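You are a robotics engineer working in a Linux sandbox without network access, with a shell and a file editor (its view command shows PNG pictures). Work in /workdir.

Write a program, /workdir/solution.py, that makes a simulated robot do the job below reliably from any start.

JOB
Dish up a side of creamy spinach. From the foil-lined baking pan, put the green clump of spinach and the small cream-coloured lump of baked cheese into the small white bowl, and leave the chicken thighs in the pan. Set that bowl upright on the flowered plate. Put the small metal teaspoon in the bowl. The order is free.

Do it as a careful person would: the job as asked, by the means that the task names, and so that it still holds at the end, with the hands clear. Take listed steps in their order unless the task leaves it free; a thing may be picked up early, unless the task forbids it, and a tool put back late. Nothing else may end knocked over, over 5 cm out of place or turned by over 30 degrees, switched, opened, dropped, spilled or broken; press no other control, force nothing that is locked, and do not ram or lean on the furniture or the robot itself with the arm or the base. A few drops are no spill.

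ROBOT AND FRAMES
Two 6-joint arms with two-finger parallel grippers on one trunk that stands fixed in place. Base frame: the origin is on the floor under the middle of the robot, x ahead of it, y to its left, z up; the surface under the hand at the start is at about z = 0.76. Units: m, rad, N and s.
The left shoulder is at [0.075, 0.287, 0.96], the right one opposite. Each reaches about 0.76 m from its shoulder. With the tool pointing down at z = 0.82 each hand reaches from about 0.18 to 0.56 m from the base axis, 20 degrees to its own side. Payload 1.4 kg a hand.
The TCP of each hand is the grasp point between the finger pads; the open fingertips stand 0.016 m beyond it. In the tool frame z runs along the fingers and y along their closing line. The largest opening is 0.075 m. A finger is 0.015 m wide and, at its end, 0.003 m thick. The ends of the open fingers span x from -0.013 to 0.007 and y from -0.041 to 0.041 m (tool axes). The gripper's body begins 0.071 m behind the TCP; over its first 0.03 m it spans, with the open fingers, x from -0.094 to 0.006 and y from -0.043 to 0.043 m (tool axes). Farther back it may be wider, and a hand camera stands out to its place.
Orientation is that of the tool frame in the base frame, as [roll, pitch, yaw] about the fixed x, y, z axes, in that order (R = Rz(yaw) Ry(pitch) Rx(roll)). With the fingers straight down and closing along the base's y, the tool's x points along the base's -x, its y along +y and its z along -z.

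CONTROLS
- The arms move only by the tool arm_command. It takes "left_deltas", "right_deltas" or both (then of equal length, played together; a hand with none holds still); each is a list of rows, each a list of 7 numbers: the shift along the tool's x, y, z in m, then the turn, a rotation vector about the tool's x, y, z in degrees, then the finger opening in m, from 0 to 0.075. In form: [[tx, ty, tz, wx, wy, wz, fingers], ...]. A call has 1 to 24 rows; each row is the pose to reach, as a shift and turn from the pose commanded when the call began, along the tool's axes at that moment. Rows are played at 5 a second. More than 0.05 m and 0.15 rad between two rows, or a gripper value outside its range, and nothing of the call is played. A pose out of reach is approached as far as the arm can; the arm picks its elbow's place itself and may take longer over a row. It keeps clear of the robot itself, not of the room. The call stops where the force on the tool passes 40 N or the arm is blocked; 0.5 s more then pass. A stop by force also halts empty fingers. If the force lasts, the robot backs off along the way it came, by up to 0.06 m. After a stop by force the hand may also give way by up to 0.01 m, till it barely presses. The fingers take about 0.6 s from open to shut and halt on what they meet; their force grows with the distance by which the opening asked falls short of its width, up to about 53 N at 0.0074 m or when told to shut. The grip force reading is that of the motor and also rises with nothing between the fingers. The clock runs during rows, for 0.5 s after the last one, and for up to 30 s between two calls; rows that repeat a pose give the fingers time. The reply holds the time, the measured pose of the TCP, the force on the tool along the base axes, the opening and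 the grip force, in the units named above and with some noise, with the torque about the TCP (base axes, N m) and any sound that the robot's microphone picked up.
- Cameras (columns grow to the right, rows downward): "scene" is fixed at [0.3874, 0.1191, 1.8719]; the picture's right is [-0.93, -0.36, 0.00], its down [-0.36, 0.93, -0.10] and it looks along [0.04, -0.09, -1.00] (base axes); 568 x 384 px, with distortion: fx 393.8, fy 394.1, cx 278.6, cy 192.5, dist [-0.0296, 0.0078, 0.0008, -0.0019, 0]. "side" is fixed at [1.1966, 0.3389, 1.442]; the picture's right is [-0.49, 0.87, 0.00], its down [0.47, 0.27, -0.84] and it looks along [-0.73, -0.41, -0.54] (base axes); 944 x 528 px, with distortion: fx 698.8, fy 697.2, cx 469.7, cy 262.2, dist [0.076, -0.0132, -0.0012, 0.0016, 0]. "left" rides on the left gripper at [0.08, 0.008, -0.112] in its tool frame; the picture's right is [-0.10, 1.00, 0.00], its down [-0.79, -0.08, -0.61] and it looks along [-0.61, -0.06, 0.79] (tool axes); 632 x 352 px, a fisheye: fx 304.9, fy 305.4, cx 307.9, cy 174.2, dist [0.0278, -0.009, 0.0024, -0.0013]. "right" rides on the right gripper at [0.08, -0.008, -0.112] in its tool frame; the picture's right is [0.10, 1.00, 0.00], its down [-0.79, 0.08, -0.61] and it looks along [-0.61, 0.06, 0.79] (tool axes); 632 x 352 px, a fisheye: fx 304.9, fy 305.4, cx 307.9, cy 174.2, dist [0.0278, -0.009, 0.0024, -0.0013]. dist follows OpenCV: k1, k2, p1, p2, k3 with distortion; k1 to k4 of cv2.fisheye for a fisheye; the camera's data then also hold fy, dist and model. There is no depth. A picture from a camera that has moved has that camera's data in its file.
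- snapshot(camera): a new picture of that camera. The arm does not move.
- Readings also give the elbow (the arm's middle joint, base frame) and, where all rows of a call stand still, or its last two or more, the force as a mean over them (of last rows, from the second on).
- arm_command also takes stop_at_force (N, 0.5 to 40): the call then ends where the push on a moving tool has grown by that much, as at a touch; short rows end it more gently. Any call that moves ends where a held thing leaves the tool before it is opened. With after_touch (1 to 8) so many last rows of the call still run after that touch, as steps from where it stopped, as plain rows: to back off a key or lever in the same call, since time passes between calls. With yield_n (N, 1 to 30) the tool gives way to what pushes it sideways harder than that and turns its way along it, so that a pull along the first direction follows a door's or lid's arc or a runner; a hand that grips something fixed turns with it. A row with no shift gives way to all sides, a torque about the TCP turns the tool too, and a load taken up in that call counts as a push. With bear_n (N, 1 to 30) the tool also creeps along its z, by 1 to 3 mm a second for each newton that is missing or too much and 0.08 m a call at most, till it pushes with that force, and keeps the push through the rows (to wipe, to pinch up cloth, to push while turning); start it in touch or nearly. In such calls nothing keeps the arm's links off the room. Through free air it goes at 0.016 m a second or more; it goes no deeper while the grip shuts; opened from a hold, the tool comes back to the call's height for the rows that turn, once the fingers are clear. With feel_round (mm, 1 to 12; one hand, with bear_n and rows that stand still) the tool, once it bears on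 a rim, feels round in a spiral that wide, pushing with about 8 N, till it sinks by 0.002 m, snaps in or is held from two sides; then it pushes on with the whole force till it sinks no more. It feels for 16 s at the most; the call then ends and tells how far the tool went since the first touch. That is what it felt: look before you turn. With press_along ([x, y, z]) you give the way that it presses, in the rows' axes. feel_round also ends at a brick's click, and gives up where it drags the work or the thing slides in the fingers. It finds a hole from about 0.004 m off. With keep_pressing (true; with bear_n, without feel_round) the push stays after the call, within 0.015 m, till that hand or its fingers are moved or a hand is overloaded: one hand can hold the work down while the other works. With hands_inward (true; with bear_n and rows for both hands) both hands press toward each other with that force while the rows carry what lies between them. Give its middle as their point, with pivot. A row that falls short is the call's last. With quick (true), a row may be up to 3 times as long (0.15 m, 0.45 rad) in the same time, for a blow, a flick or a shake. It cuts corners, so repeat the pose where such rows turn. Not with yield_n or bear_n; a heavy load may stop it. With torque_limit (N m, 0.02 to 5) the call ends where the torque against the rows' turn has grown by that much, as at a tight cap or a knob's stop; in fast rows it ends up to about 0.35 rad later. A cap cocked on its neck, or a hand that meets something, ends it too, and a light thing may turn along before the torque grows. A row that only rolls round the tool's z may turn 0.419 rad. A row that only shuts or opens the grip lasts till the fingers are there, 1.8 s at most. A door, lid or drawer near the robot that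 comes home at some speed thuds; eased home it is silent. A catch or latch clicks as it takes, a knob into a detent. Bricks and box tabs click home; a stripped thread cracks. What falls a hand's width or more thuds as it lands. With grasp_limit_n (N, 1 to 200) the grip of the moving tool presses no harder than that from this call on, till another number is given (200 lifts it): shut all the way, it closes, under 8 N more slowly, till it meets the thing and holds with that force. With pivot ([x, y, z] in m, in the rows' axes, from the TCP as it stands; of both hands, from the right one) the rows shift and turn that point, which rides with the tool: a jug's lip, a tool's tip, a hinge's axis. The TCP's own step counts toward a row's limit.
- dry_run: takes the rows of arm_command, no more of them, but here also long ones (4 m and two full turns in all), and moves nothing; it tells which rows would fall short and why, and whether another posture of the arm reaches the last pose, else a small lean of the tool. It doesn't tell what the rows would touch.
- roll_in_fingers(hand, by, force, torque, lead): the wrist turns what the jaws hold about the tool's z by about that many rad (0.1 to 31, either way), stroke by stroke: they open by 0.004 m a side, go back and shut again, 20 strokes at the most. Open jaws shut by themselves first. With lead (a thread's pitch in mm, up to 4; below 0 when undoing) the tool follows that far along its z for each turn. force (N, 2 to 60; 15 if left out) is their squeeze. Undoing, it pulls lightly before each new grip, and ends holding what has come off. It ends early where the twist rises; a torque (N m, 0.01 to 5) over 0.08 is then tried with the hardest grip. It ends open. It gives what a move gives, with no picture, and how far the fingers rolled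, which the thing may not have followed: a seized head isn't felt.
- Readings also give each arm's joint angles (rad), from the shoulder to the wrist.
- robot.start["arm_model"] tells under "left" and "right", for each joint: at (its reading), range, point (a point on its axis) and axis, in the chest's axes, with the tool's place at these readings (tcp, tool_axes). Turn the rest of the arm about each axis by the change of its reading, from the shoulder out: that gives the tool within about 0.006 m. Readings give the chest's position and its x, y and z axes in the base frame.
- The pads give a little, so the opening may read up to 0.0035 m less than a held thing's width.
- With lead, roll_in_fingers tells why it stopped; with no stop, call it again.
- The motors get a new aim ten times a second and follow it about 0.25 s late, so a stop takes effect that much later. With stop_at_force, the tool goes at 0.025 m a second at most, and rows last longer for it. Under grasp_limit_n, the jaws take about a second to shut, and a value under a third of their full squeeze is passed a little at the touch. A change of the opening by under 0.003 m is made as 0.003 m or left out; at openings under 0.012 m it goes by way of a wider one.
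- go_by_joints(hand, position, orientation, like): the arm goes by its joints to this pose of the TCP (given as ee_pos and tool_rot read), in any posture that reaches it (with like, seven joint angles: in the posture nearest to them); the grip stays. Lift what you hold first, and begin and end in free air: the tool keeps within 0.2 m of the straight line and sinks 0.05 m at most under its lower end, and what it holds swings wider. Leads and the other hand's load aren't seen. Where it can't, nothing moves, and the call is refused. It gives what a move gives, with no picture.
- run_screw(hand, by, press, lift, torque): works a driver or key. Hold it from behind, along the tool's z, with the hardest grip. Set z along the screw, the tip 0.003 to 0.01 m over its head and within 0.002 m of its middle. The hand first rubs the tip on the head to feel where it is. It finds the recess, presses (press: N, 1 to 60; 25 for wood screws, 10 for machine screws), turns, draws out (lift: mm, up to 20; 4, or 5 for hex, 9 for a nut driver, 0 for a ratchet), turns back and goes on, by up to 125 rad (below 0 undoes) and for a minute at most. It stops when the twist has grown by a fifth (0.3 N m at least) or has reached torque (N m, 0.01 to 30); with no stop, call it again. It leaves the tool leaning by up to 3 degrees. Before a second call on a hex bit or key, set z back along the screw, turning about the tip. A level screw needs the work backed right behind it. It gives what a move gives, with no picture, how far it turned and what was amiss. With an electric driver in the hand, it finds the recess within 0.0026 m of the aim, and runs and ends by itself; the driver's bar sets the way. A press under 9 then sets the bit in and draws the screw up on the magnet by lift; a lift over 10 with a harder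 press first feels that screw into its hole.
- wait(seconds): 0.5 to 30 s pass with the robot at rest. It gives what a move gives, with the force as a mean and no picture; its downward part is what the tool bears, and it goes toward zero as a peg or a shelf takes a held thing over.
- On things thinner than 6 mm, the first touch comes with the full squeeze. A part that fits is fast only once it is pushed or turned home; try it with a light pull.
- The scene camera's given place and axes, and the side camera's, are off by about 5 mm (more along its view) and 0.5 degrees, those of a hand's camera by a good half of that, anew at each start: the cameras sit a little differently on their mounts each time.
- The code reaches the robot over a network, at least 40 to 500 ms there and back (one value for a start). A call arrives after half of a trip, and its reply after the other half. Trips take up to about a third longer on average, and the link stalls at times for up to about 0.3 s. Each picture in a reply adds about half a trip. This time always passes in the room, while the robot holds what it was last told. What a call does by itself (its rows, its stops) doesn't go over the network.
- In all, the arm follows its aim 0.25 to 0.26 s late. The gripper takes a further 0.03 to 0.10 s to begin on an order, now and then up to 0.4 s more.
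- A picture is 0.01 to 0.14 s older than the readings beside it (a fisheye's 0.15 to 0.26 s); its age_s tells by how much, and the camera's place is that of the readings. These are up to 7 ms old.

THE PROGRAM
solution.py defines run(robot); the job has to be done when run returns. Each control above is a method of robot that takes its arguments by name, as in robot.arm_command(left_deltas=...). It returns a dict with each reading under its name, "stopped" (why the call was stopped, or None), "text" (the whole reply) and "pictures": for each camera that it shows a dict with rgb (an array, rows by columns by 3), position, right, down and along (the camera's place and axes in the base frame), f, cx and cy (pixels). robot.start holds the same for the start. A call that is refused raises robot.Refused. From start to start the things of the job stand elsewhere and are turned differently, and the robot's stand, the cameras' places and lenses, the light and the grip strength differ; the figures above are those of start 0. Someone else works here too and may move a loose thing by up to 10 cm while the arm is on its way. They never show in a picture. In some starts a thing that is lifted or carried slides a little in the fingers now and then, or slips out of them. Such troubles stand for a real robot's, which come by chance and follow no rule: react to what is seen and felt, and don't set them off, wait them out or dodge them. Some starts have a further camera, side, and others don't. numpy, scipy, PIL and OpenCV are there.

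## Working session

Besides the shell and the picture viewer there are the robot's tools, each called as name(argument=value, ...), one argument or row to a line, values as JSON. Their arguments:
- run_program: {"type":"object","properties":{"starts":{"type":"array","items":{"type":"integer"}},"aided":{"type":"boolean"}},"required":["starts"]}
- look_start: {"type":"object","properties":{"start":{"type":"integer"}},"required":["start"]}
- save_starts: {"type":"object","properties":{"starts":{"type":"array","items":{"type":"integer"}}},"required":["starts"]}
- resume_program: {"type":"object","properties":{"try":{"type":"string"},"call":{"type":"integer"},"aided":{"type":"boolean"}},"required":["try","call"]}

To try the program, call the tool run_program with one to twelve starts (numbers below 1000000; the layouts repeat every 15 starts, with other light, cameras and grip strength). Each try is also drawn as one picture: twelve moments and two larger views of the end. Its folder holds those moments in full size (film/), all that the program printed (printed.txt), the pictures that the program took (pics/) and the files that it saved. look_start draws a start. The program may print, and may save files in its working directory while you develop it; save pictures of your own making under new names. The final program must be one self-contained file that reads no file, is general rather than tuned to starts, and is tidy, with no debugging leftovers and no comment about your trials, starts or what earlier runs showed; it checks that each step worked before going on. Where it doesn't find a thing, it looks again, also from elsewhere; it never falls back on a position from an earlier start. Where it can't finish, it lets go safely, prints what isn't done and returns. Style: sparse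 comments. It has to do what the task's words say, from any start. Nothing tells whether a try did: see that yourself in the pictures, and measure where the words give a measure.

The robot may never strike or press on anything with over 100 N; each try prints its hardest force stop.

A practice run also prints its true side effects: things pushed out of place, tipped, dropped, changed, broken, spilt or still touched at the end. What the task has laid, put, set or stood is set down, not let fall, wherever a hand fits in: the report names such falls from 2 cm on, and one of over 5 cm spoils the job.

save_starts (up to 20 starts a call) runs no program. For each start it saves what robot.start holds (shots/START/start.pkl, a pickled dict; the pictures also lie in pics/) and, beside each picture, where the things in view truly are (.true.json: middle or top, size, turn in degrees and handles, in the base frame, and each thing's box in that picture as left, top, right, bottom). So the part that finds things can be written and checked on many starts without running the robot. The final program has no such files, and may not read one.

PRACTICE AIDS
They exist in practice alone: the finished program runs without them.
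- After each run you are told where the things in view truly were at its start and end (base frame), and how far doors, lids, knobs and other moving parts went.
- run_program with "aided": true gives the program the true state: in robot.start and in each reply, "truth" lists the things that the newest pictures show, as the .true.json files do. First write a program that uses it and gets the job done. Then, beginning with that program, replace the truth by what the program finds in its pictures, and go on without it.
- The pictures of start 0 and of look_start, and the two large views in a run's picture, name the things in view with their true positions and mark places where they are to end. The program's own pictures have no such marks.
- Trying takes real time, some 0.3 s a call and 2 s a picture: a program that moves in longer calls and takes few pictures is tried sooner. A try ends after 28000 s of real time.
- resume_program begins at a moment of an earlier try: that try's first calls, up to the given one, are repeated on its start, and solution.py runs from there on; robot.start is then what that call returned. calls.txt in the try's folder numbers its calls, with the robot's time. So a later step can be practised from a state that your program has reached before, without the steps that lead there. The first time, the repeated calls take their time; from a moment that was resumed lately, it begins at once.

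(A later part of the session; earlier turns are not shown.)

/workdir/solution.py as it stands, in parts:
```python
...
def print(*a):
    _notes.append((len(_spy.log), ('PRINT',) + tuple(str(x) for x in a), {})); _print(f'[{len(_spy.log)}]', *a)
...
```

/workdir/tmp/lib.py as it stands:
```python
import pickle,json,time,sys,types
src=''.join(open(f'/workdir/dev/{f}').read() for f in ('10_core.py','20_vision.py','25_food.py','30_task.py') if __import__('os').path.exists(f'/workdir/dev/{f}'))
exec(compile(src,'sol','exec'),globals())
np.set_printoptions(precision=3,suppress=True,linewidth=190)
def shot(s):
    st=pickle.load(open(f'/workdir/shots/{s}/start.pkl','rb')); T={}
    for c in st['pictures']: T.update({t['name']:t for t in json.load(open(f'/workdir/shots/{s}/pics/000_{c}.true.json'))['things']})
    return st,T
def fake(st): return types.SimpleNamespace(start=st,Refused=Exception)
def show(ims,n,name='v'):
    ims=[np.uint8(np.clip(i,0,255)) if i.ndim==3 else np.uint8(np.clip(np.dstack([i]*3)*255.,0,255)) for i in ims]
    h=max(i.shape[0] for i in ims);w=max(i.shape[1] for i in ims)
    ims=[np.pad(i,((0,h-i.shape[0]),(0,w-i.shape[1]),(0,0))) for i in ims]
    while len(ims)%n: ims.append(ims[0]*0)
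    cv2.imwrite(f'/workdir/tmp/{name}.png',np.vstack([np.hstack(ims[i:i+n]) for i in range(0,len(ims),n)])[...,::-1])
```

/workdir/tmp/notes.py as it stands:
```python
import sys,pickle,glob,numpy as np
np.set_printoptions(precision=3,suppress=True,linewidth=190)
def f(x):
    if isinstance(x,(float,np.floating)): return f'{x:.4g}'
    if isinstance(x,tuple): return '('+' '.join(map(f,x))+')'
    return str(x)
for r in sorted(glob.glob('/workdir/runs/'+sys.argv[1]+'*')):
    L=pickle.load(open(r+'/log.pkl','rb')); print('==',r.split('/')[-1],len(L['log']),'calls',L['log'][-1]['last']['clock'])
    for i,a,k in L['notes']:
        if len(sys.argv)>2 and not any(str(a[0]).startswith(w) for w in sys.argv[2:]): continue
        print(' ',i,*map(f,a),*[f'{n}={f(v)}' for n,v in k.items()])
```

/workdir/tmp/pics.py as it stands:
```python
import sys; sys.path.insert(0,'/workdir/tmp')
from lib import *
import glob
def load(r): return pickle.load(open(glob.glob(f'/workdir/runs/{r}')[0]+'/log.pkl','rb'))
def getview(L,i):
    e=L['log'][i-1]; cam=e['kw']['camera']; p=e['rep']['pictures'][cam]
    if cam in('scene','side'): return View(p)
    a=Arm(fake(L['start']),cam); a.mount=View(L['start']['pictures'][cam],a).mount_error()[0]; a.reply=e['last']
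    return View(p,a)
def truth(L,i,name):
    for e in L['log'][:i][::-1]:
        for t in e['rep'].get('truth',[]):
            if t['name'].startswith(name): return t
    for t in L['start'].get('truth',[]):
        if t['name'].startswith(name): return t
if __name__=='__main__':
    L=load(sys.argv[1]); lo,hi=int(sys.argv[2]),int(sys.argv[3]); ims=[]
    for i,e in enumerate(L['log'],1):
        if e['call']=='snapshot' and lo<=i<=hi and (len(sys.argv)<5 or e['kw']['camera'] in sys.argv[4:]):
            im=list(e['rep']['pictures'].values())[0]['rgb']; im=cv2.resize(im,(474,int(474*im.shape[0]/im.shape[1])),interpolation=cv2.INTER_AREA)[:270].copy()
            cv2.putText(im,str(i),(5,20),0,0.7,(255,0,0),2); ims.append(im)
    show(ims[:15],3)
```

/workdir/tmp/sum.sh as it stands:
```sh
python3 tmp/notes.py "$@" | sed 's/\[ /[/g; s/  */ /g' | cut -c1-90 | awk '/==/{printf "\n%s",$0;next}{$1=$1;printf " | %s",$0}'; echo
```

```bash
cd /workdir; cat dev/25_food.py; sed -n '/^def find_spoon/,/^def find_pan/p' dev/20_vision.py; cat tmp/e12.py; ls -dlt --time-style=full-iso runs/* try* 2>/dev/null | head -20; ls
```

```text
def food_colours(chart):
    """Which parts of a chart are leaf, pale green, cream and open sauce, with its tones against the sauce."""
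    light, green, yellow = chart.tones(0.001)
    seen = chart.seen
    pale = seen & (yellow < 0.35) & (light > np.percentile(light[seen], 50))
    yellow -= np.clip(np.median(yellow[pale]), -0.05, 0.15) if pale.any() else 0.08
    sauce = seen & (yellow > 1.15) & (green < -0.03)
    if sauce.sum() * chart.res**2 > 0.002:
        lit = np.percentile(light[sauce], 80)
        green -= np.median(green[sauce & (light > lit - 0.25)]) + 0.23
    else:
        lit = np.percentile(light[seen], 70)
        green -= np.median(green[pale]) if pale.any() else 0
    light -= lit
    leaf = seen & (light < -0.5) & (green > -0.1) & (yellow > 0.05) & (green + 0.25 * yellow > 0.075)
    pale = seen & (light < 0.1) & (green > -0.07)
    cream = pale & (green + 0.25 * yellow > 0.04) & (yellow > 0.12)
    return SimpleNamespace(light=light, leaf=leaf, pale=pale, cream=cream, sauce=sauce | (light > 0.05))


def find_food(view, kind, near=WORK_MIDDLE, reach=WORK_HALF, z=TABLE + 0.015, avoid=()):
    """The blob that best has the size and colours of the spinach or of the cheese."""
    chart = Chart(view, near, np.add(reach, 0.07), z, 0.001 if np.max(reach) < 0.15 else 0.0015)
    if chart.seen.mean() < 0.05:
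        return None
    colours, mm = food_colours(chart), 0.001 / chart.res
    if kind == "spinach":
        masks = [(colours.leaf, 0.4, 4.5), (colours.leaf, 0.65, 4.5), (colours.leaf, 0.4, 8)]
    else:
        masks = [(colours.leaf | colours.pale, 0.5, 4.5), (colours.leaf | colours.cream, 0.4, 4.5)]
    best, top = None, 0.25
    for rank, (mask, level, neck) in enumerate(masks):
        mask = ndimage.binary_fill_holes(blur(mask, 1.5 * mm) > level)
        labels, _ = ndimage.label(spread(mask, -neck * mm))
        for label, box in enumerate(ndimage.find_objects(labels), 1):
            box = tuple(slice(max(s.start - int(20 * mm), 0), s.stop + int(20 * mm)) for s in box)
            own = spread(labels[box] == label, (neck + 2) * mm) & mask[box]
            area = own.sum() / mm**2
            if not 300 < area < 2000:
                continue
            spots = chart.xy[box][own]
            centre = spots.mean(axis=0)
            if (np.abs(centre - near[:2]) > reach).any() or any(norm(centre - c[:2]) < r for c, r in avoid):
                continue
            leaf, light = colours.leaf[box][own].mean(), colours.light[box][own].mean()
            score = np.exp(-np.log(area / 830) ** 2 / 0.35) * 0.85**rank
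            score *= ramp(max(cv2.minAreaRect(np.float32(spots))[1]), 0.085, 0.065)
            score *= ramp(chart.seen[box][spread(own, 3 * mm)].mean(), 0.8, 0.95)
            if kind == "spinach":
                score *= ramp(leaf, 0.65, 0.85) * ramp(light, -2.1, -1.7)
            else:
                score *= ramp(leaf, 0.03, 0.12) * ramp(leaf, 0.8, 0.65) * ramp(light, -1.4, -1.0)
            if score > top:
                top, best = score, SimpleNamespace(centre=centre, spots=spots, chart=chart, sauce=colours.sauce, score=score)
    return best


def food_grips(piece, pan, headings):
    """Rated ways to pinch a piece across its middle, with the fingers clear of its neighbours."""
    chart = piece.chart
    taken = ~piece.sauce & (depth_in(pan, chart.xy) > -0.005) if pan is not None else np.zeros_like(chart.seen)
    taken = np.where(chart.seen, taken, 0.5)
    gaps = np.arange(0.0025, 0.013, 0.002)
    sole = np.mgrid[-0.002:0.0061:0.002, -0.010:0.0071:0.002].reshape(2, -1).T
    heel = np.mgrid[0.0:0.0061:0.003, -0.028:-0.012:0.004].reshape(2, -1).T
    grips = []
    for heading in headings:
        axes = np.array([unit(heading - np.pi / 2), unit(heading)])
        across, along = axes @ (piece.spots - piece.centre).T
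        for shift in np.arange(-0.008, 0.0081, 0.002):
            halves = [across[np.abs(along - shift - s) < 0.0035] for s in (-0.0035, 0.0035)]
            if min(map(len, halves)) < 8:
                continue
            cost, jaws, slopes = (shift / 0.008) ** 2, [], []
            for side in (-1, 1):
                edges = [np.max(side * half) for half in halves]
                slopes.append((edges[1] - edges[0]) / 0.007)
                places = np.c_[max(edges) + gaps, np.full(len(gaps), shift)][:, None]
                crowd = sum(weight * chart.sample(taken, piece.centre + (places + part) * [side, 1] @ axes).mean(axis=1)
                            for weight, part in ((1, sole), (0.3, heel)))
                costs = crowd * (1 + gaps / 0.004) + 0.4 * (1 - gaps / gaps[-1])
                cost += costs.min()
                jaws.append(side * places[costs.argmin(), 0, 0])
            cost += 1.5 * (slopes[0] + slopes[1]) ** 2 + 0.4 * (slopes[0] - slopes[1]) ** 2 + np.ptp(across) / 0.01
            if jaws[1] - jaws[0] < 0.072:
                point = at(piece.centre + [np.mean(jaws), shift] @ axes, chart.z)
                grips.append(SimpleNamespace(cost=cost, point=point, heading=heading, opening=jaws[1] - jaws[0]))
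    return sorted(grips, key=lambda grip: grip.cost)


def food_in_bowl(view, bowl):
    """The places in the bowl that food covers, a square millimetre each."""
    chart = Chart(view, bowl, BOWL_R, bowl[2] - BOWL_H + BOWL_FLOOR + 0.01, 0.001)
    _, _, yellow = chart.tones(0.0015)
    inside = chart.seen & (chart.distance(bowl) < 0.052)
    if not inside.any():
        return np.empty((0, 2))
    return chart.xy[inside & spread(spread(yellow > np.percentile(yellow[inside], 30) + 0.15, -2), 2)]


def find_handle(view, bowl, least=0.1):
    """The bearing at which the spoon's handle crosses the wall of the bowl."""
    chart = Chart(view, bowl, 0.1, bowl[2] - 0.003, 0.001)
    thin = cv2.morphologyEx(chart.tones(0.0006)[0], cv2.MORPH_BLACKHAT, disc(7)) * chart.seen
    angles = rad(np.arange(0, 360, 1.0))
    wall = chart.sample(thin, bowl[:2] + unit(angles).T[:, None] * np.arange(0.05, 0.069, 0.002)[:, None])
    score = np.percentile(ndimage.maximum_filter1d(wall, 9, axis=0, mode="wrap"), 30, axis=1)
    return (angles[score.argmax()], score.max()) if score.max() > least else None
def find_spoon(view, near, reach, avoid=(), pan=None, least=0.5):
    """The teaspoon's middle, the bearing of its head, and how well it shows."""
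    chart = Chart(view, near, np.add(reach, 0.09), TABLE + 0.007, 0.00125)
    light, green, _ = chart.tones(0.0008)
    free = np.ones_like(chart.seen) if pan is None else depth_in(pan, chart.xy) < -0.045
    for centre, radius in avoid:
        free &= chart.distance(centre) > radius
    if not (chart.seen & free).any():
        return None
    ground = cv2.morphologyEx(blur(light, 1.6), cv2.MORPH_CLOSE, disc(6))
    wide = cv2.morphologyEx(blur(light, 1.6), cv2.MORPH_CLOSE, np.ones((31, 31), np.uint8))
    rough = np.sqrt(blur((light - blur(light, 2.4)) ** 2, 1.6))
    grey = ramp(np.abs(blur(green, 2) - np.median(green[chart.seen])), 0.16, 0.08)
    thin = ramp(np.abs(light - ground), 0.03, 0.2) * chart.seen * free
    busy = np.maximum(thin, 0.6 * chart.seen * ~free)
    blob = ramp(rough, 0.02, 0.07) * ramp(blur(wide - light, 1.6), 0.08, 0.3) * grey * chart.seen * free
    heads = blur(blob, 6) * (np.abs(chart.xy - near[:2]) < np.add(reach, 0.05)).all(axis=2)
    tops = np.argwhere((heads == ndimage.maximum_filter(heads, 11)) & (heads > 0.2))
    tops = tops[np.argsort(-heads[tuple(tops.T)])][:60]
    metal, bare = spoon_parts()

    def best(head, step, n, angles):
        spots = head + step * np.mgrid[-n:n + 1, -n:n + 1].reshape(2, -1).T
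        c, s = unit(angles)[:, :, None]

        def mean(image, part):
            xy = np.stack([c * part[:, 0] - s * part[:, 1], s * part[:, 0] + c * part[:, 1]], -1) + spots[:, None, None]
            i, j = np.moveaxis(np.clip(np.int32((xy - chart.origin) / chart.res + 0.5), 0, np.array(image.shape) - 1), -1, 0)
            return image[i, j].sum(-1) / np.maximum(chart.seen[i, j].sum(-1), 0.6 * len(part))

        on = [mean(blob, metal[0])] + [mean(thin, part) for part in metal[1:]]
        off = [mean(busy, part) for part in bare]
        score = 0.4 * np.min(on, axis=0) + 0.3 * on[0] + 0.3 * np.mean(on[1:], axis=0)
        score -= 0.7 * np.mean(off, axis=0) + 0.4 * np.max(off[:3], axis=0)
        i, j = peak(score)
        return float(score[i, j]), spots[i], angles[j]

    guesses = [best(chart.place(top), 0.005, 1, rad(first + np.arange(0, 120, 2.0))) for top in tops for first in (0, 120, 240)]
    fits = [best(head, 0.0015, 5, angle + rad(np.arange(-8, 9, 1.0)))
            for _, head, angle in sorted(guesses, key=lambda fit: -fit[0])[:8]]
    score, head, angle = max(fits, key=lambda fit: fit[0], default=(0, None, None))
    return (head - 0.047 * unit(angle), angle, score) if score > least else None


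def find_pan(view):
import sys; sys.path.insert(0,'/workdir/tmp')
from pics import *
res={}
for r in sorted(sum([glob.glob('/workdir/runs/'+p+'*') for p in sys.argv[1:]],[])):
    L=load(r.split('/')[-1]); n={}
    look={i for i,a,k in L['notes'] if a[0] in('handle','in bowl')}
    for i,e in enumerate(L['log'],1):
        if e['call']!='snapshot': continue
        cam=e['kw']['camera']
        if cam in('left','right') and i not in look: continue
        if cam in('scene','side') and e['last']['right_ee_pos'][2]<1.0: continue
        b=np.array(truth(L,i,'small bowl')['centre']); b[2]+=.034; t=truth(L,i,'teas'); inside=norm(np.array(t['centre'][:2])-b[:2])<.05
        key=(cam if cam in('scene','side') else 'hand',bool(inside)); n[key]=n.get(key,0)+1
        if n[key]>3: continue
        v=getview(L,i); f=find_bowl(v,b,.06,b[2])
        if f is None: res.setdefault('nobowl',[]).append((r[-10:],i)); continue
        h=find_handle(v,f,0); res.setdefault(key,[]).append(f'{h[1]:.2f}'+(f'({np.degrees(wrap(h[0]-rad(t["yaw"]+180))):.0f})' if inside else ''))
for k,v in res.items(): print(k,*sorted(v))
drwxr-xr-x 4 agent agent 4096 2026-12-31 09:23:50.174010782 +0000 runs/015_start15
drwxr-xr-x 4 agent agent 4096 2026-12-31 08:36:22.554138665 +0000 runs/015_start12
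drwxr-xr-x 4 agent agent 4096 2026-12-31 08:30:40.966154006 +0000 runs/015_start13
drwxr-xr-x 4 agent agent 4096 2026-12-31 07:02:29.886391622 +0000 runs/015_start14
drwxr-xr-x 4 agent agent 4096 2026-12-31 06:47:43.994431406 +0000 runs/015_start22
drwxr-xr-x 4 agent agent 4096 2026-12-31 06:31:42.126474603 +0000 runs/015_start26
drwxr-xr-x 4 agent agent 4096 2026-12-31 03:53:33.310900735 +0000 runs/014_start2
drwxr-xr-x 4 agent agent 4096 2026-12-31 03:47:14.050917767 +0000 runs/014_start9
drwxr-xr-x 4 agent agent 4096 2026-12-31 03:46:53.982918668 +0000 runs/014_start6
drwxr-xr-x 4 agent agent 4096 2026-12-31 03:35:51.966948399 +0000 runs/014_start8
drwxr-xr-x 4 agent agent 4096 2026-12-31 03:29:27.306965673 +0000 runs/014_start10
drwxr-xr-x 4 agent agent 4096 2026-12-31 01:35:59.235271416 +0000 runs/013_start5
drwxr-xr-x 4 agent agent 4096 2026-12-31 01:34:25.187275640 +0000 runs/013_start2
drwxr-xr-x 4 agent agent 4096 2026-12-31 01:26:54.359295886 +0000 runs/013_start3
drwxr-xr-x 4 agent agent 4096 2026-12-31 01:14:45.063328638 +0000 runs/013_start4
drwxr-xr-x 4 agent agent 4096 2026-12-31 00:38:11.367427154 +0000 runs/013_start8
drwxr-xr-x 4 agent agent 4096 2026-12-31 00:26:57.911457398 +0000 runs/013_start1
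drwxr-xr-x 4 agent agent 4096 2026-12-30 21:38:49.831910443 +0000 runs/012_start7
drwxr-xr-x 4 agent agent 4096 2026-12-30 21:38:32.903911203 +0000 runs/012_start11
drwxr-xr-x 4 agent agent 4096 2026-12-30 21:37:17.183914604 +0000 runs/012_start8
__pycache__
build.sh
dev
pics
runs
shots
solution.py
start0
tmp
```

```bash
cd /workdir; sed -n '1,/^def find_spoon/p' dev/20_vision.py;  sed -n '/^def find_pan/,$p' dev/20_vision.py
```

```text
def blur(image, sigma):
    return cv2.GaussianBlur(image.astype(np.float32), (0, 0), sigma)


def ramp(value, low, high):
    return np.clip((value - low) / (high - low), 0, 1)


def disc(radius):
    size = 2 * int(round(radius)) + 1
    return cv2.getStructuringElement(cv2.MORPH_ELLIPSE, (size, size))


def spread(mask, radius):
    """Grow a mask by so many pixels, or shrink it by a negative number."""
    if radius < 0:
        return ndimage.distance_transform_edt(mask) > -radius
    return ndimage.distance_transform_edt(~mask) <= radius if mask.any() else mask


def correlate(image, kernel):
    return cv2.filter2D(image.astype(np.float32), -1, kernel.astype(np.float32), borderType=cv2.BORDER_CONSTANT)


def peak(score):
    return np.array(np.unravel_index(np.argmax(score), score.shape))


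def finger_edges(side, opening):
    """The outer and the inner outline of a finger as its camera sees them, in tool axes."""
    z = np.array([14, 9, 4, -2, -10, -20, -30, -40, -64])
    thick = np.array([2.8, 4.3, 5.2, 6.6, 8.1, 12.2, 16.2, 20.3, 27])
    outer = np.c_[np.full(9, 6), side * thick, z]
    inner = np.array([[4, 0, 14.5], [-3, 0, 14.5], [-7.5, 0, 11], [-13, 0, 4], [-18.5, 0, -2], [-23.5, 0, -10.5],
                      [-50, 0, -42], [-90, 0, -66], [6, 0, -66]])
    return [edge * 1e-3 + [0, side * opening / 2, 0] for edge in (outer, inner)]


class View:
    """A picture with its camera."""

    def __init__(self, picture, arm=None):
        self.rgb, self.arm = picture["rgb"], arm
        self.pos = np.array(picture["position"], float)
        self.R = turn(rotvec(np.c_[picture["right"], picture["down"], picture["along"]]))
        self.f = np.array([picture["f"], picture.get("fy", picture["f"])])
        self.centre = np.array([picture["cx"], picture["cy"]])
        self.dist = np.r_[picture.get("dist", []), np.zeros(5)]
        self.fisheye = picture.get("model") == "fisheye"
        self.clear = np.ones(self.rgb.shape[:2], np.uint8)
        if arm is not None:
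            self.tcp, self.tool, self.opening = arm.pos, arm.rot, arm.width
            self.pos = self.pos + self.tool @ arm.mount
            self.hide_hand()

    def project(self, points):
        v = (np.asarray(points, float) - self.pos) @ self.R
        k = self.dist
        if self.fisheye:
            r = np.hypot(v[..., 0], v[..., 1]) + 1e-9
            t = np.arctan2(r, v[..., 2])
            t = np.minimum(t, 1.6)
            bent = t * (1 + t**2 * (k[0] + t**2 * (k[1] + t**2 * (k[2] + t**2 * k[3]))))
            return v[..., :2] * (bent / r)[..., None] * self.f + self.centre
        x, y = np.moveaxis(np.clip(v[..., :2] / np.maximum(v[..., 2:], 1e-3), -1.3, 1.3), -1, 0)
        r2 = x * x + y * y
        g = 1 + r2 * (k[0] + r2 * (k[1] + r2 * k[4]))
        bent = [x * g + 2 * k[2] * x * y + k[3] * (r2 + 2 * x * x), y * g + k[2] * (r2 + 2 * y * y) + 2 * k[3] * x * y]
        return np.stack(bent, -1) * self.f + self.centre

    def turned(self, R, pivot):
        """The same picture in a world that is turned about a pivot."""
        view = copy(self)
        view.pos, view.R = pivot + R @ (self.pos - pivot), R @ self.R
        return view

    def hide_hand(self):
        body = np.array([[x, y, z] for x in (-0.094, 0.008) for y in np.linspace(-0.05, 0.05, 7) for z in (-0.066, -0.12)])
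        for part in [body] + [np.vstack(finger_edges(side, self.opening)) for side in (-1, 1)]:
            cv2.fillConvexPoly(self.clear, cv2.convexHull(np.int32(self.project(self.tcp + part @ self.tool.T))), 0)
        self.clear = cv2.erode(self.clear, disc(5))

    def mount_error(self):
        """Where the hand camera sits against its given place, from the outlines of the fingers."""
        light = np.log(blur(self.rgb.max(axis=2), 0.8) + 12)
        spots, normals = [], []
        for side in (-1, 1):
            outer, inner = finger_edges(side, self.opening)
            for edge, sign in ((outer[:8], side), (inner[2:6], -side), (np.array([inner[0], outer[0]]), side)):
                for a, b in zip(edge, edge[1:]):
                    ends = self.project(self.tcp + np.array([a, b]) @ self.tool.T)
                    way = (ends[1] - ends[0]) / norm(ends[1] - ends[0])
                    for share in (0.125, 0.375, 0.625, 0.875):
                        spots.append(self.tcp + self.tool @ (a + share * (b - a)))
                        normals.append(sign * np.array([way[1], -way[0]]))
        spots, normals, best = np.array(spots), 1.5 * np.array(normals), np.zeros(3)
        for step, n in ((0.001, 9), (0.0003, 4)):
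            shifts = best + step * np.mgrid[-n:n + 1, -n:n + 1, -n:n + 1].reshape(3, -1).T
            uv = self.project(spots - (shifts @ self.tool.T)[:, None])
            outside, inside = (ndimage.map_coordinates(light, (uv + s * normals).T[::-1], order=1).T for s in (1, -1))
            score = np.tanh(1.5 * (outside - inside)).mean(axis=1) - 1500 * (shifts**2).sum(axis=1)
            best = shifts[np.argmax(score)]
        return best, score.max()


class Chart:
    """A view laid onto a level plane; rows run along x and columns along y."""

    def __init__(self, view, centre, half, z, res):
        self.view, self.z, self.res = view, z, res
        half = np.broadcast_to(half, 2)
        self.origin = np.asarray(centre)[:2] - half
        self.xy = self.origin + res * np.moveaxis(np.indices(np.int32(2 * half / res) + 1), 0, -1)
        uv = view.project(np.dstack([self.xy, np.full(self.xy.shape[:2], z)])).astype(np.float32)
        self.rgb = cv2.remap(view.rgb, uv, None, cv2.INTER_LINEAR, borderMode=cv2.BORDER_REPLICATE).astype(np.float32)
        self.seen = cv2.remap(view.clear, uv, None, cv2.INTER_NEAREST) > 0

    def place(self, pixel):
        return self.origin + self.res * np.asarray(pixel)

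    def sample(self, image, xy, outside=0.0):
        pixels = np.moveaxis((np.asarray(xy) - self.origin) / self.res, -1, 0)
        return ndimage.map_coordinates(image.astype(np.float32), pixels, order=1, cval=outside)

    def distance(self, xy):
        return norm(self.xy - np.asarray(xy)[:2], axis=2)

    def tones(self, sigma):
        """Log brightness, green against red, and green against blue."""
        r, g, b = np.moveaxis(np.log(blur(self.rgb, sigma / self.res) + 4), 2, 0)
        return r, g - r, g - b


def rim_slopes(chart):
    """Gradients of brightness and of blueness; white china stands out from the table in one or the other."""
    red, _, blue = np.moveaxis(np.log(blur(chart.rgb, 1.0) + 10), 2, 0)
    return np.array([np.gradient(blue), np.gradient(3 * blur(blue - red, 0.7))]) * spread(chart.seen, -2)


def outward_fall(chart, slope, spots, ways):
    """How steeply a tone falls straight outward at spots on a ring."""
    x, y = (chart.sample(image, spots) for image in slope)
    return np.maximum(-x * ways[:, 0] - y * ways[:, 1] - 2 * np.abs(x * ways[:, 1] - y * ways[:, 0]), 0)


def ring_guesses(chart, radius, count, lip=False):
    """Likely centres of white discs of this radius: each edge votes for the spot that it faces."""
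    slope = rim_slopes(chart).sum(axis=0)
    steep = norm(slope, axis=0) + 1e-9
    pixels, ways = np.indices(steep.shape), slope / steep
    crest = np.all([steep >= ndimage.map_coordinates(steep, pixels + s * ways, order=1) for s in (-1, 1)], axis=0)
    crest &= steep > (0.02 if lip else 0.03)
    votes = sum(np.histogram2d(*(pixels + size * radius / chart.res * ways)[:, crest] + 0.5,
                               [np.arange(n + 1) for n in steep.shape])[0]
                for size in ((0.96, 1, 1.04, -0.92, -0.96) if lip else (0.96, 1, 1.04)))
    votes = blur(votes, 1.5) - blur(votes, 6)
    guesses = []
    for _ in range(count):
        guesses.append(chart.place(peak(votes)))
        votes[chart.distance(guesses[-1]) < 0.3 * radius] = -np.inf
    return guesses


def fit_ring(view, centre, radius, z, edge=0.03, lip=False):
    """The middle of a rim of known radius and the share of it that shows; a hand's camera also tells its height.

    Against other china a rim shows by its lip, which is brighter than the wall inside it.
    """
    chart = Chart(view, centre, radius + 0.03, z, 0.001)
    slopes, seen = rim_slopes(chart), spread(chart.seen, -2)
    cues = [(slope, 0) for slope in slopes] + [(-slopes[0], 0.0045)] * lip
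    ways = unit(np.linspace(0, 2 * np.pi, 90, endpoint=False)).T
    best, sizes = np.r_[centre[:2], radius], [1, 1, 0.3 if view.arm is None else 1]
    for step, n in ((0.002, 4), (0.0008, 2), (0.0003, 2)):
        circles = best + step * np.mgrid[-n:n + 1, -n:n + 1, -n:n + 1].reshape(3, -1).T * sizes
        spots = circles[:, None, :2] + circles[:, None, 2:] * ways
        fall = sum(outward_fall(chart, slope, spots - inset * ways, ways) for slope, inset in cues)
        count = np.maximum(chart.sample(seen, spots).sum(axis=1), 0.6 * len(ways))
        pick = np.argmax((fall / (fall + 0.05)).sum(axis=1) / count)
        best, share = circles[pick], (fall[pick] > edge).sum() / count[pick]
    if view.arm is None:
        return at(best, z), share
    return view.pos + (at(best, z) - view.pos) * radius / best[2], share


def fit_rim(view, bowl):
    """The bowl's rim as a hand sees it, askew by the error of its readings: middle, slope and the share that shows."""
    chart = Chart(view, bowl, BOWL_R + 0.045, bowl[2], 0.001)
    angles = np.linspace(0, 2 * np.pi, 90, endpoint=False)
    ways, radii = unit(angles).T, BOWL_R + 0.0005 * np.arange(-70, 71)
    spots = bowl[:2] + radii[:, None, None] * ways
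    light, blue = rim_slopes(chart)
    cues = [(light, 0), (blue, 0), (-light, 0.0035)]
    fall = sum(outward_fall(chart, slope, spots - inset * ways, ways) for slope, inset in cues)
    seen = chart.sample(spread(chart.seen, -2), spots)
    waves = np.vstack([np.ones(90), unit(angles), unit(2 * angles)])
    shape, grid, round_ = np.zeros(5), np.mgrid[(slice(-2, 3),) * 5].reshape(5, -1).T, np.arange(90)
    for step, soft in ((8, 6), (5, 4), (3, 2), (1.5, 1), (0.7, 0.5)):
        strength = ndimage.gaussian_filter1d(fall / (fall + 0.05), soft, axis=0)
        shapes = shape + step * grid * [1, 1, 1, 0.5, 0.5]
        rows = np.clip(np.int32(70.5 + shapes @ waves), 0, 140)
        pick = strength[rows, round_].sum(axis=1).argmax()
        shape, rim = shapes[pick], (rows[pick], round_)
    shown = fall[rim] > 0.03

    def misfit(pose):
        ring = pose[:3] + BOWL_R * np.c_[ways, ways @ pose[3:]] - view.pos
        xy = view.pos[:2] + ring[:, :2] * (bowl[2] - view.pos[2]) / ring[:, 2:] - bowl[:2]
        wanted = np.interp(bearing(xy.T), angles, radii[rim[0]], period=2 * np.pi)
        return np.r_[(norm(xy, axis=1) - wanted) * (shown + 0.1) / 0.002, pose[3:] / 0.05, (pose[2] - bowl[2]) / 0.02]

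    pose = optimize.least_squares(misfit, np.r_[bowl, 0, 0]).x
    return pose[:3], pose[3:], shown.sum() / max(seen[rim].sum(), 50)


def find_bowl(view, near=WORK_MIDDLE, reach=WORK_HALF, z=TABLE + BOWL_H):
    """The white bowl; once it holds food, a fainter rim will do."""
    chart = Chart(view, near, np.add(reach, BOWL_R + 0.01), z, 0.002)
    light, _, yellow = chart.tones(0.002)
    for lip, edge, least in ((False, 0.03, 0.62), (True, 0.012, 0.66)):
        fits = []
        for guess in ring_guesses(chart, BOWL_R, 3 + 2 * lip, lip):
            wall = chart.seen & (np.abs(chart.distance(guess) - 0.8 * BOWL_R) < 0.008)
            if (np.abs(guess - near[:2]) > reach).any() or not wall.any():
                continue
            if np.median(light[wall]) > np.percentile(light[chart.seen], 75) - 0.9 and np.median(yellow[wall]) < 0.3:
                if not lip or 300 < len(food_in_bowl(view, at(guess, z))) < 3500:
                    fits.append(fit_ring(view, guess, BOWL_R, z, edge, lip))
        centre, share = max(fits, key=lambda fit: fit[1], default=(None, 0))
        if share > least:
            return centre
    return None


def find_plate(view, near=WORK_MIDDLE, reach=WORK_HALF):
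    """The plate whose border carries a dark pattern."""
    chart = Chart(view, near, np.add(reach, PLATE_R + 0.01), TABLE + PLATE_H, 0.0025)
    marks = cv2.morphologyEx(chart.tones(0.001)[0], cv2.MORPH_BLACKHAT, disc(4)) > 0.1
    best, top = None, 0.45
    for guess in ring_guesses(chart, PLATE_R, 4):
        centre, share = fit_ring(view, guess, PLATE_R, chart.z, 0.025)
        border = chart.seen & (np.abs(chart.distance(guess) - 0.8 * PLATE_R) < 0.014)
        if share > top and marks[border].mean() > 0.12:
            best, top = centre[:2], share
    return best


def spoon_parts():
    """Sample spots on the teaspoon's head and handle, and on the bare table round it, from its head's middle."""
    def patch(along, across):
        return np.array([(a, b) for a in np.arange(*along) for b in across]) * 1e-3

    rim = unit(np.linspace(0, 2 * np.pi, 16, endpoint=False)).T * [0.023, 0.0145]
    metal = [np.vstack([0.3 * rim, 0.6 * rim, 0.85 * rim])]
    metal += [patch((first, first + 28, 3), (-1.5, 0, 1.5)) for first in (-114, -84, -54)]
    bare = [patch((-115, -35, 5), (s * 10, s * 14)) for s in (-1, 1)]
    bare += [patch((-138, -125, 3), (-5, 0, 5)), 1.55 * rim[rim[:, 0] > -0.015]]
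    return metal, bare


def find_spoon(view, near, reach, avoid=(), pan=None, least=0.5):
def find_pan(view):
    """The corners of the rectangle that holds sauce and chicken."""
    chart = Chart(view, WORK_MIDDLE, WORK_HALF + 0.1, TABLE + 0.012, 0.004)
    _, green, yellow = chart.tones(0.003)
    yellow -= np.median(yellow[chart.seen])
    food = (yellow > 0.35) & (green > np.median(green[chart.seen]) - 0.4) & chart.seen
    labels, count = ndimage.label(spread(spread(food, 3), -3))
    sauce = np.bincount(labels[food & (yellow > 1.2)], minlength=count + 2)[1:]
    if sauce.max() * chart.res**2 < 0.003:
        return None
    return cv2.boxPoints(cv2.minAreaRect(np.float32(chart.xy[labels == sauce.argmax() + 1])))


def depth_in(polygon, xy):
    """How far places lie inside a convex polygon; negative outside."""
    edges = np.roll(polygon, -1, axis=0) - polygon
    normals = edges[:, ::-1] * [1, -1] / norm(edges, axis=1)[:, None]
    normals *= np.sign(((polygon.mean(axis=0) - polygon) * normals).sum(axis=1))[:, None]
    return (np.asarray(xy)[..., :2] @ normals.T - (polygon * normals).sum(axis=1)).min(axis=-1)


def find_mill(view, pan):
    """The foot of the tall brown thing that the hands must go round."""
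    votes = []
    for height in (0.03, 0.07, 0.11, 0.15):
        chart = Chart(view, WORK_MIDDLE, WORK_HALF, TABLE + height, 0.004)
        light, green, yellow = chart.tones(0.003)
        brown = ramp(np.median(green) - green, 0.15, 0.3) * ramp(yellow - np.median(yellow), -0.1, 0.05)
        brown *= ramp(np.percentile(light, 80) - light, 0.1, 0.35) * ramp(yellow - np.median(yellow), 1.1, 0.8)
        votes.append(correlate(brown * chart.seen, disc(5) / disc(5).sum()))
    score = np.mean(votes, axis=0) + np.min(votes, axis=0)
    if pan is not None:
        score[depth_in(pan, chart.xy) > -0.05] = 0
    return chart.place(peak(score)) if score.max() > 0.7 else None
```

```bash
cd /workdir; ls -l --time-style=full-iso solution.py dev/*.py | cut -c24-; ls -lt --time-style=full-iso tmp | head -8 | cut -c24-; ls -l --time-style=full-iso runs/015_start15 runs/015_start26 | cut -c24-; for r in runs/015*; do echo $r $(wc -l < $r/calls.txt) $(ls $r/pics | wc -l) $(tail -1 $r/calls.txt | cut -c1-80); done; ls -dlt --time-style=full-iso runs/* | sed -n 18,60p | cut -c24-
```

```text
t 10317 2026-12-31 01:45:15.234130093 +0000 dev/10_core.py
t 17704 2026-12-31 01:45:15.234431658 +0000 dev/20_vision.py
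t  6190 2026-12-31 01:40:54.417143348 +0000 dev/25_food.py
t 28401 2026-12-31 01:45:15.235213218 +0000 dev/30_task.py
t   948 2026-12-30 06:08:05.570573132 +0000 dev/90_log.py
t  1765 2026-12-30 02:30:21.267005050 +0000 dev/base.py
t  1189 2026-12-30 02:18:01.223038284 +0000 dev/p1.py
t  1760 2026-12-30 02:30:21.271005049 +0000 dev/p2.py
t  4817 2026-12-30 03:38:05.190056693 +0000 dev/p3.py
t 63560 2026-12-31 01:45:15.243246447 +0000 solution.py

t  907887 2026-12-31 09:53:51.353929893 +0000 v.png
t     135 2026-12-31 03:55:53.334894447 +0000 sum.sh
t   11348 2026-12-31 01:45:15.203246448 +0000 p8.py
t     482 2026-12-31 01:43:33.935250996 +0000 e15.py
t     381 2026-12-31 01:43:20.055251620 +0000 p7.py
t    1149 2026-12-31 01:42:45.231253183 +0000 e14.py
t    2414 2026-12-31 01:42:45.199253185 +0000 p6.py


t     2965 1970-01-01 00:00:00.000000000 +0000 calls.txt
t     4096 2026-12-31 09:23:50.146010783 +0000 film
t  1551374 1970-01-01 00:00:00.000000000 +0000 film.png
t 27411098 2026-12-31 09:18:53.430024108 +0000 log.pkl
t     4096 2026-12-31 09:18:52.707439642 +0000 pics
t        0 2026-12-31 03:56:50.674684664 +0000 printed.txt
t    63560 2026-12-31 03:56:50.392677007 +0000 solution.py



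t     4341 1970-01-01 00:00:00.000000000 +0000 calls.txt
t     4096 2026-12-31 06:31:42.098474604 +0000 film
t  1491763 1970-01-01 00:00:00.000000000 +0000 film.png
t 41590277 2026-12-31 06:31:01.598476423 +0000 log.pkl
t     4096 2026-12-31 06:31:00.951099887 +0000 pics
t      458 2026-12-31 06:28:30.212497333 +0000 printed.txt
t    63560 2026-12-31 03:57:19.493446613 +0000 solution.py
runs/015_start12 158 88 158 282.2 s snapshot
runs/015_start13 183 104 183 334.1 s snapshot
runs/015_start14 158 86 158 311.8 s snapshot
runs/015_start15 135 78 135 231.1 s snapshot
runs/015_start22 131 76 131 269.3 s snapshot
runs/015_start26 194 110 194 414.3 s snapshot
t 4096 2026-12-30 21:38:49.831910443 +0000 runs/012_start7
t 4096 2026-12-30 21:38:32.903911203 +0000 runs/012_start11
t 4096 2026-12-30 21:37:17.183914604 +0000 runs/012_start8
t 4096 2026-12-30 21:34:27.219922236 +0000 runs/012_start1
t 4096 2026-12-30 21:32:38.511927118 +0000 runs/011_start3
t 4096 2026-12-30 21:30:07.883933883 +0000 runs/010_start7
t 4096 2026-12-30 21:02:00.232009674 +0000 runs/009_start7
t 4096 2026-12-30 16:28:19.996747088 +0000 runs/008_start0
t 4096 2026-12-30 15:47:49.740856228 +0000 runs/008_start11
t 4096 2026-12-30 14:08:29.725123886 +0000 runs/008_start7
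t 4096 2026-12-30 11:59:16.981472053 +0000 runs/007_start11
t 4096 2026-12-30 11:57:24.001477127 +0000 runs/007_start0
t 4096 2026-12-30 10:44:57.141672339 +0000 runs/007_start7
t 4096 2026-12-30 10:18:58.453742338 +0000 runs/006_start0
t 4096 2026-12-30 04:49:09.630631032 +0000 runs/005_start0
t 4096 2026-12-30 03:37:49.362823254 +0000 runs/004_start0
t 4096 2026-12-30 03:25:47.162855687 +0000 runs/003_start8
t 4096 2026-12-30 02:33:13.562997312 +0000 runs/003_start3
t 4096 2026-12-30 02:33:12.738997349 +0000 runs/003_start0
t 4096 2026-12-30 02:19:28.363034371 +0000 runs/002_start0
```

```bash
cd /workdir; python3 - <<'E'
import glob,os,time
for r in sorted(glob.glob('runs/*')):
    try:
        a=os.path.getmtime(r+'/solution.py'); b=os.path.getmtime(r)
        n=sum(1 for _ in open(r+'/calls.txt')); p=len(glob.glob(r+'/pics/*.png'))
        print(r, time.strftime('%d %H:%M',time.gmtime(a)), f'{(b-a)/60:.0f} min', n,'calls',p,'pics')
    except Exception as e: print(r,e)
E
uptime; ls -l --time-style=full-iso runs/015_start15/pics | cut -c30- | grep png | head -50 | awk '{print $3,$5}' | cut -c1-8,19- | tr '\n' ';'
```

```text
runs/002_start0 30 02:18 1 min 37 calls 5 pics
runs/003_start0 30 02:30 2 min 79 calls 45 pics
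runs/003_start3 30 02:30 2 min 79 calls 45 pics
runs/003_start8 30 02:30 55 min 79 calls 45 pics
runs/004_start0 [Errno 2] No such file or directory: 'runs/004_start0/calls.txt'
runs/005_start0 30 03:38 71 min 114 calls 66 pics
runs/006_start0 30 06:08 250 min 116 calls 41 pics
runs/007_start0 30 10:25 92 min 118 calls 36 pics
runs/007_start11 30 10:25 93 min 178 calls 68 pics
runs/007_start7 30 10:25 19 min 32 calls 12 pics
runs/008_start0 30 12:32 236 min 122 calls 37 pics
runs/008_start11 30 12:32 195 min 107 calls 30 pics
runs/008_start7 30 12:32 96 min 191 calls 72 pics
runs/009_start7 30 17:11 230 min 82 calls 0 pics
runs/010_start7 30 21:28 1 min 87 calls 4 pics
runs/011_start3 30 21:31 1 min 12 calls 8 pics
runs/012_start1 30 21:33 1 min 10 calls 10 pics
runs/012_start11 30 21:33 5 min 117 calls 35 pics
runs/012_start7 30 21:33 5 min 121 calls 35 pics
runs/012_start8 30 21:33 3 min 82 calls 27 pics
runs/013_start1 30 21:54 152 min 265 calls 96 pics
runs/013_start2 30 21:54 220 min 157 calls 46 pics
runs/013_start3 30 21:54 212 min 152 calls 45 pics
runs/013_start4 30 21:54 200 min 490 calls 205 pics
runs/013_start5 30 21:54 221 min 417 calls 155 pics
runs/013_start8 30 21:54 164 min 132 calls 41 pics
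runs/014_start10 31 01:46 103 min 131 calls 40 pics
runs/014_start2 31 01:46 127 min 135 calls 40 pics
runs/014_start6 31 01:47 120 min 143 calls 41 pics
runs/014_start8 31 01:46 109 min 131 calls 38 pics
runs/014_start9 31 01:46 121 min 130 calls 38 pics
runs/015_start12 31 03:56 280 min 158 calls 44 pics
runs/015_start13 31 03:56 274 min 183 calls 52 pics
runs/015_start14 31 03:57 185 min 158 calls 43 pics
runs/015_start15 31 03:56 327 min 135 calls 39 pics
runs/015_start22 31 03:56 171 min 131 calls 38 pics
runs/015_start26 31 03:57 154 min 194 calls 55 pics
 09:54:59 up 1 day,  7:51,  0 users,  load average: 0.08, 0.04, 0.01
00:00:00 000_left.png;00:00:00 000_right.png;00:00:00 000_scene.png;00:00:00 000_side.png;00:00:00 006_scene.png;00:00:00 007_scene.png;00:00:00 011_left.png;00:00:00 013_left.png;00:00:00 016_left.png;00:00:00 024_left.png;00:00:00 033_left.png;00:00:00 038_left.png;00:00:00 045_left.png;00:00:00 050_scene.png;00:00:00 054_left.png;00:00:00 056_left.png;00:00:00 059_left.png;00:00:00 066_left.png;00:00:00 075_left.png;00:00:00 083_left.png;00:00:00 087_left.png;00:00:00 094_left.png;00:00:00 099_scene.png;00:00:00 101_right.png;00:00:00 104_right.png;00:00:00 106_right.png;00:00:00 111_right.png;00:00:00 118_right.png;00:00:00 122_right.png;00:00:00 130_scene.png;00:00:00 131_scene.png;00:00:00 134_right.png;00:00:00 137_right.png;00:00:00 139_right.png;00:00:00 141_right.png;00:00:00 148_right.png;00:00:00 152_scene.png;00:00:00 153_right.png;00:00:00 162_scene.png;
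```

```bash
cd /workdir; cat tmp/pics.py | head -40; sh tmp/sum.sh 015_start13 PRINT handle spoon | cut -c1-1500; sh tmp/sum.sh 015_start26 PRINT handle spoon | cut -c1-1500; time python3 tmp/e12.py 014 015
```

```text
import sys; sys.path.insert(0,'/workdir/tmp')
from lib import *
import glob
def load(r): return pickle.load(open(glob.glob(f'/workdir/runs/{r}')[0]+'/log.pkl','rb'))
def getview(L,i):
    e=L['log'][i-1]; cam=e['kw']['camera']; p=e['rep']['pictures'][cam]
    if cam in('scene','side'): return View(p)
    a=Arm(fake(L['start']),cam); a.mount=View(L['start']['pictures'][cam],a).mount_error()[0]; a.reply=e['last']
    return View(p,a)
def truth(L,i,name):
    for e in L['log'][:i][::-1]:
        for t in e['rep'].get('truth',[]):
            if t['name'].startswith(name): return t
    for t in L['start'].get('truth',[]):
        if t['name'].startswith(name): return t
if __name__=='__main__':
    L=load(sys.argv[1]); lo,hi=int(sys.argv[2]),int(sys.argv[3]); ims=[]
    for i,e in enumerate(L['log'],1):
        if e['call']=='snapshot' and lo<=i<=hi and (len(sys.argv)<5 or e['kw']['camera'] in sys.argv[4:]):
            im=list(e['rep']['pictures'].values())[0]['rgb']; im=cv2.resize(im,(474,int(474*im.shape[0]/im.shape[1])),interpolation=cv2.INTER_AREA)[:270].copy()
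            cv2.putText(im,str(i),(5,20),0,0.7,(255,0,0),2); ims.append(im)
    show(ims[:15],3)

== 015_start13 183 calls 334.1 | 72 spoon seen [0.404 -0.177] 45 0.8906 | 75 spoon ([0.405 -0.171] 0.7505 0.8976) | 77 spoon None | 77 PRINT Setback: the teaspoon is not where it was seen | 85 spoon seen [0.383 -0.133] 39 0.6641 | 88 spoon ([0.386 -0.128] 0.5411 0.5124) | 90 spoon ([0.384 -0.126] 0.5934 0.5548) | 92 spoon ([0.376 -0.13 ] 0.6458 0.5942) | 92 spoon grip [0.38 -0.127 0.768] 37 -1 0.02055 [0.286 0.296 -0.911] | 108 spoon put [0.448 0.008 0.83 ] -51.56 -0.01269 | 115 handle None | 115 PRINT Setback: the teaspoon does not show in the bowl | 121 spoon seen [0.351 -0.356] 271 0.6445 | 124 spoon None | 124 PRINT Setback: the teaspoon is not where it was seen | 132 spoon seen [0.581 -0.04 ] 74 0.598 | 135 spoon None | 135 PRINT Setback: the teaspoon is not where it was seen | 143 spoon seen [0.253 -0.543] 181 0.5426 | 145 spoon None | 145 PRINT Setback: the teaspoon is not where it was seen | 151 spoon seen [0.739 -0.22 ] 184 0.5079 | 151 PRINT Setback: the teaspoon is out of reach | 153 PRINT Not done: the teaspoon is not in the bowl

== 015_start26 194 calls 414.1 | 71 spoon seen [0.445 -0.26 ] 348 0.9292 | 73 spoon ([0.437 -0.271] 6.144 0.8766) | 75 spoon ([0.436 -0.272] 6.144 0.8396) | 77 spoon ([0.421 -0.268] 6.144 0.7947) | 77 spoon grip [0.426 -0.269 0.768] 352 -1 0.01191 [0.27 -0.303 -0.914] | 92 PRINT Setback: the right arm was stopped: stopped in row 4 (right hand): the held thin | 106 spoon seen [0.622 -0.052] 65 0.6658 | 109 spoon None | 109 PRINT Setback: the teaspoon is not where it was seen | 118 spoon seen [0.273 -0.208] 341 0.5136 | 120 spoon None | 120 PRINT Setback: the teaspoon is not where it was seen | 127 spoon seen [0.594 -0.59 ] 83 0.5177 | 129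 spoon None | 129 PRINT Setback: the teaspoon is not where it was seen | 135 spoon seen [0.268 0.181] 282 0.518 | 139 spoon None | 139 PRINT Setback: the teaspoon is not where it was seen | 150 spoon seen [0.604 -0.11 ] 95 0.6858 | 154 spoon None | 154 PRINT Setback: the teaspoon is not where it was seen | 157 PRINT Not done: the teaspoon is not in the bowl
('scene', False) 0.02 0.02 0.02 0.02 0.02 0.02 0.02 0.02 0.03 0.03 0.03 0.03 0.03 0.03 0.03 0.03 0.04 0.04 0.04 0.04 0.04 0.04 0.04 0.04 0.04 0.04 0.05 0.05 0.05 0.06 0.07 0.13 0.19
('hand', False) 0.05 0.05 0.06 0.06 0.06 0.06 0.06 0.06 0.07 0.07 0.07 0.08 0.08 0.09 0.09 0.09 0.10 0.10 0.10 0.10 0.11 0.15
('scene', True) 0.04(-18) 0.05(-17) 0.06(-15) 0.13(-10) 0.13(-11) 0.14(-1) 0.24(-6) 0.24(4) 0.27(123) 0.27(129) 0.27(3) 0.28(123) 0.28(3) 0.30(7) 0.30(7) 0.32(-13) 0.33(14) 0.39(-8) 0.40(-8) 0.43(-1) 0.46(-1) 0.57(2) 0.68(10) 0.81(-9) 0.83(-17) 0.84(-9) 0.88(-10) 0.91(-14) 0.91(-14) 0.94(-6) 0.95(-6) 0.99(6) 1.00(6)
('hand', True) 0.10(3)
('side', True) 0.47(-7) 0.47(-7) 0.50(-7) 0.71(-54) 0.71(-54) 0.72(-54)
real	0m17.834s
user	0m17.155s
sys	0m0.755s
```

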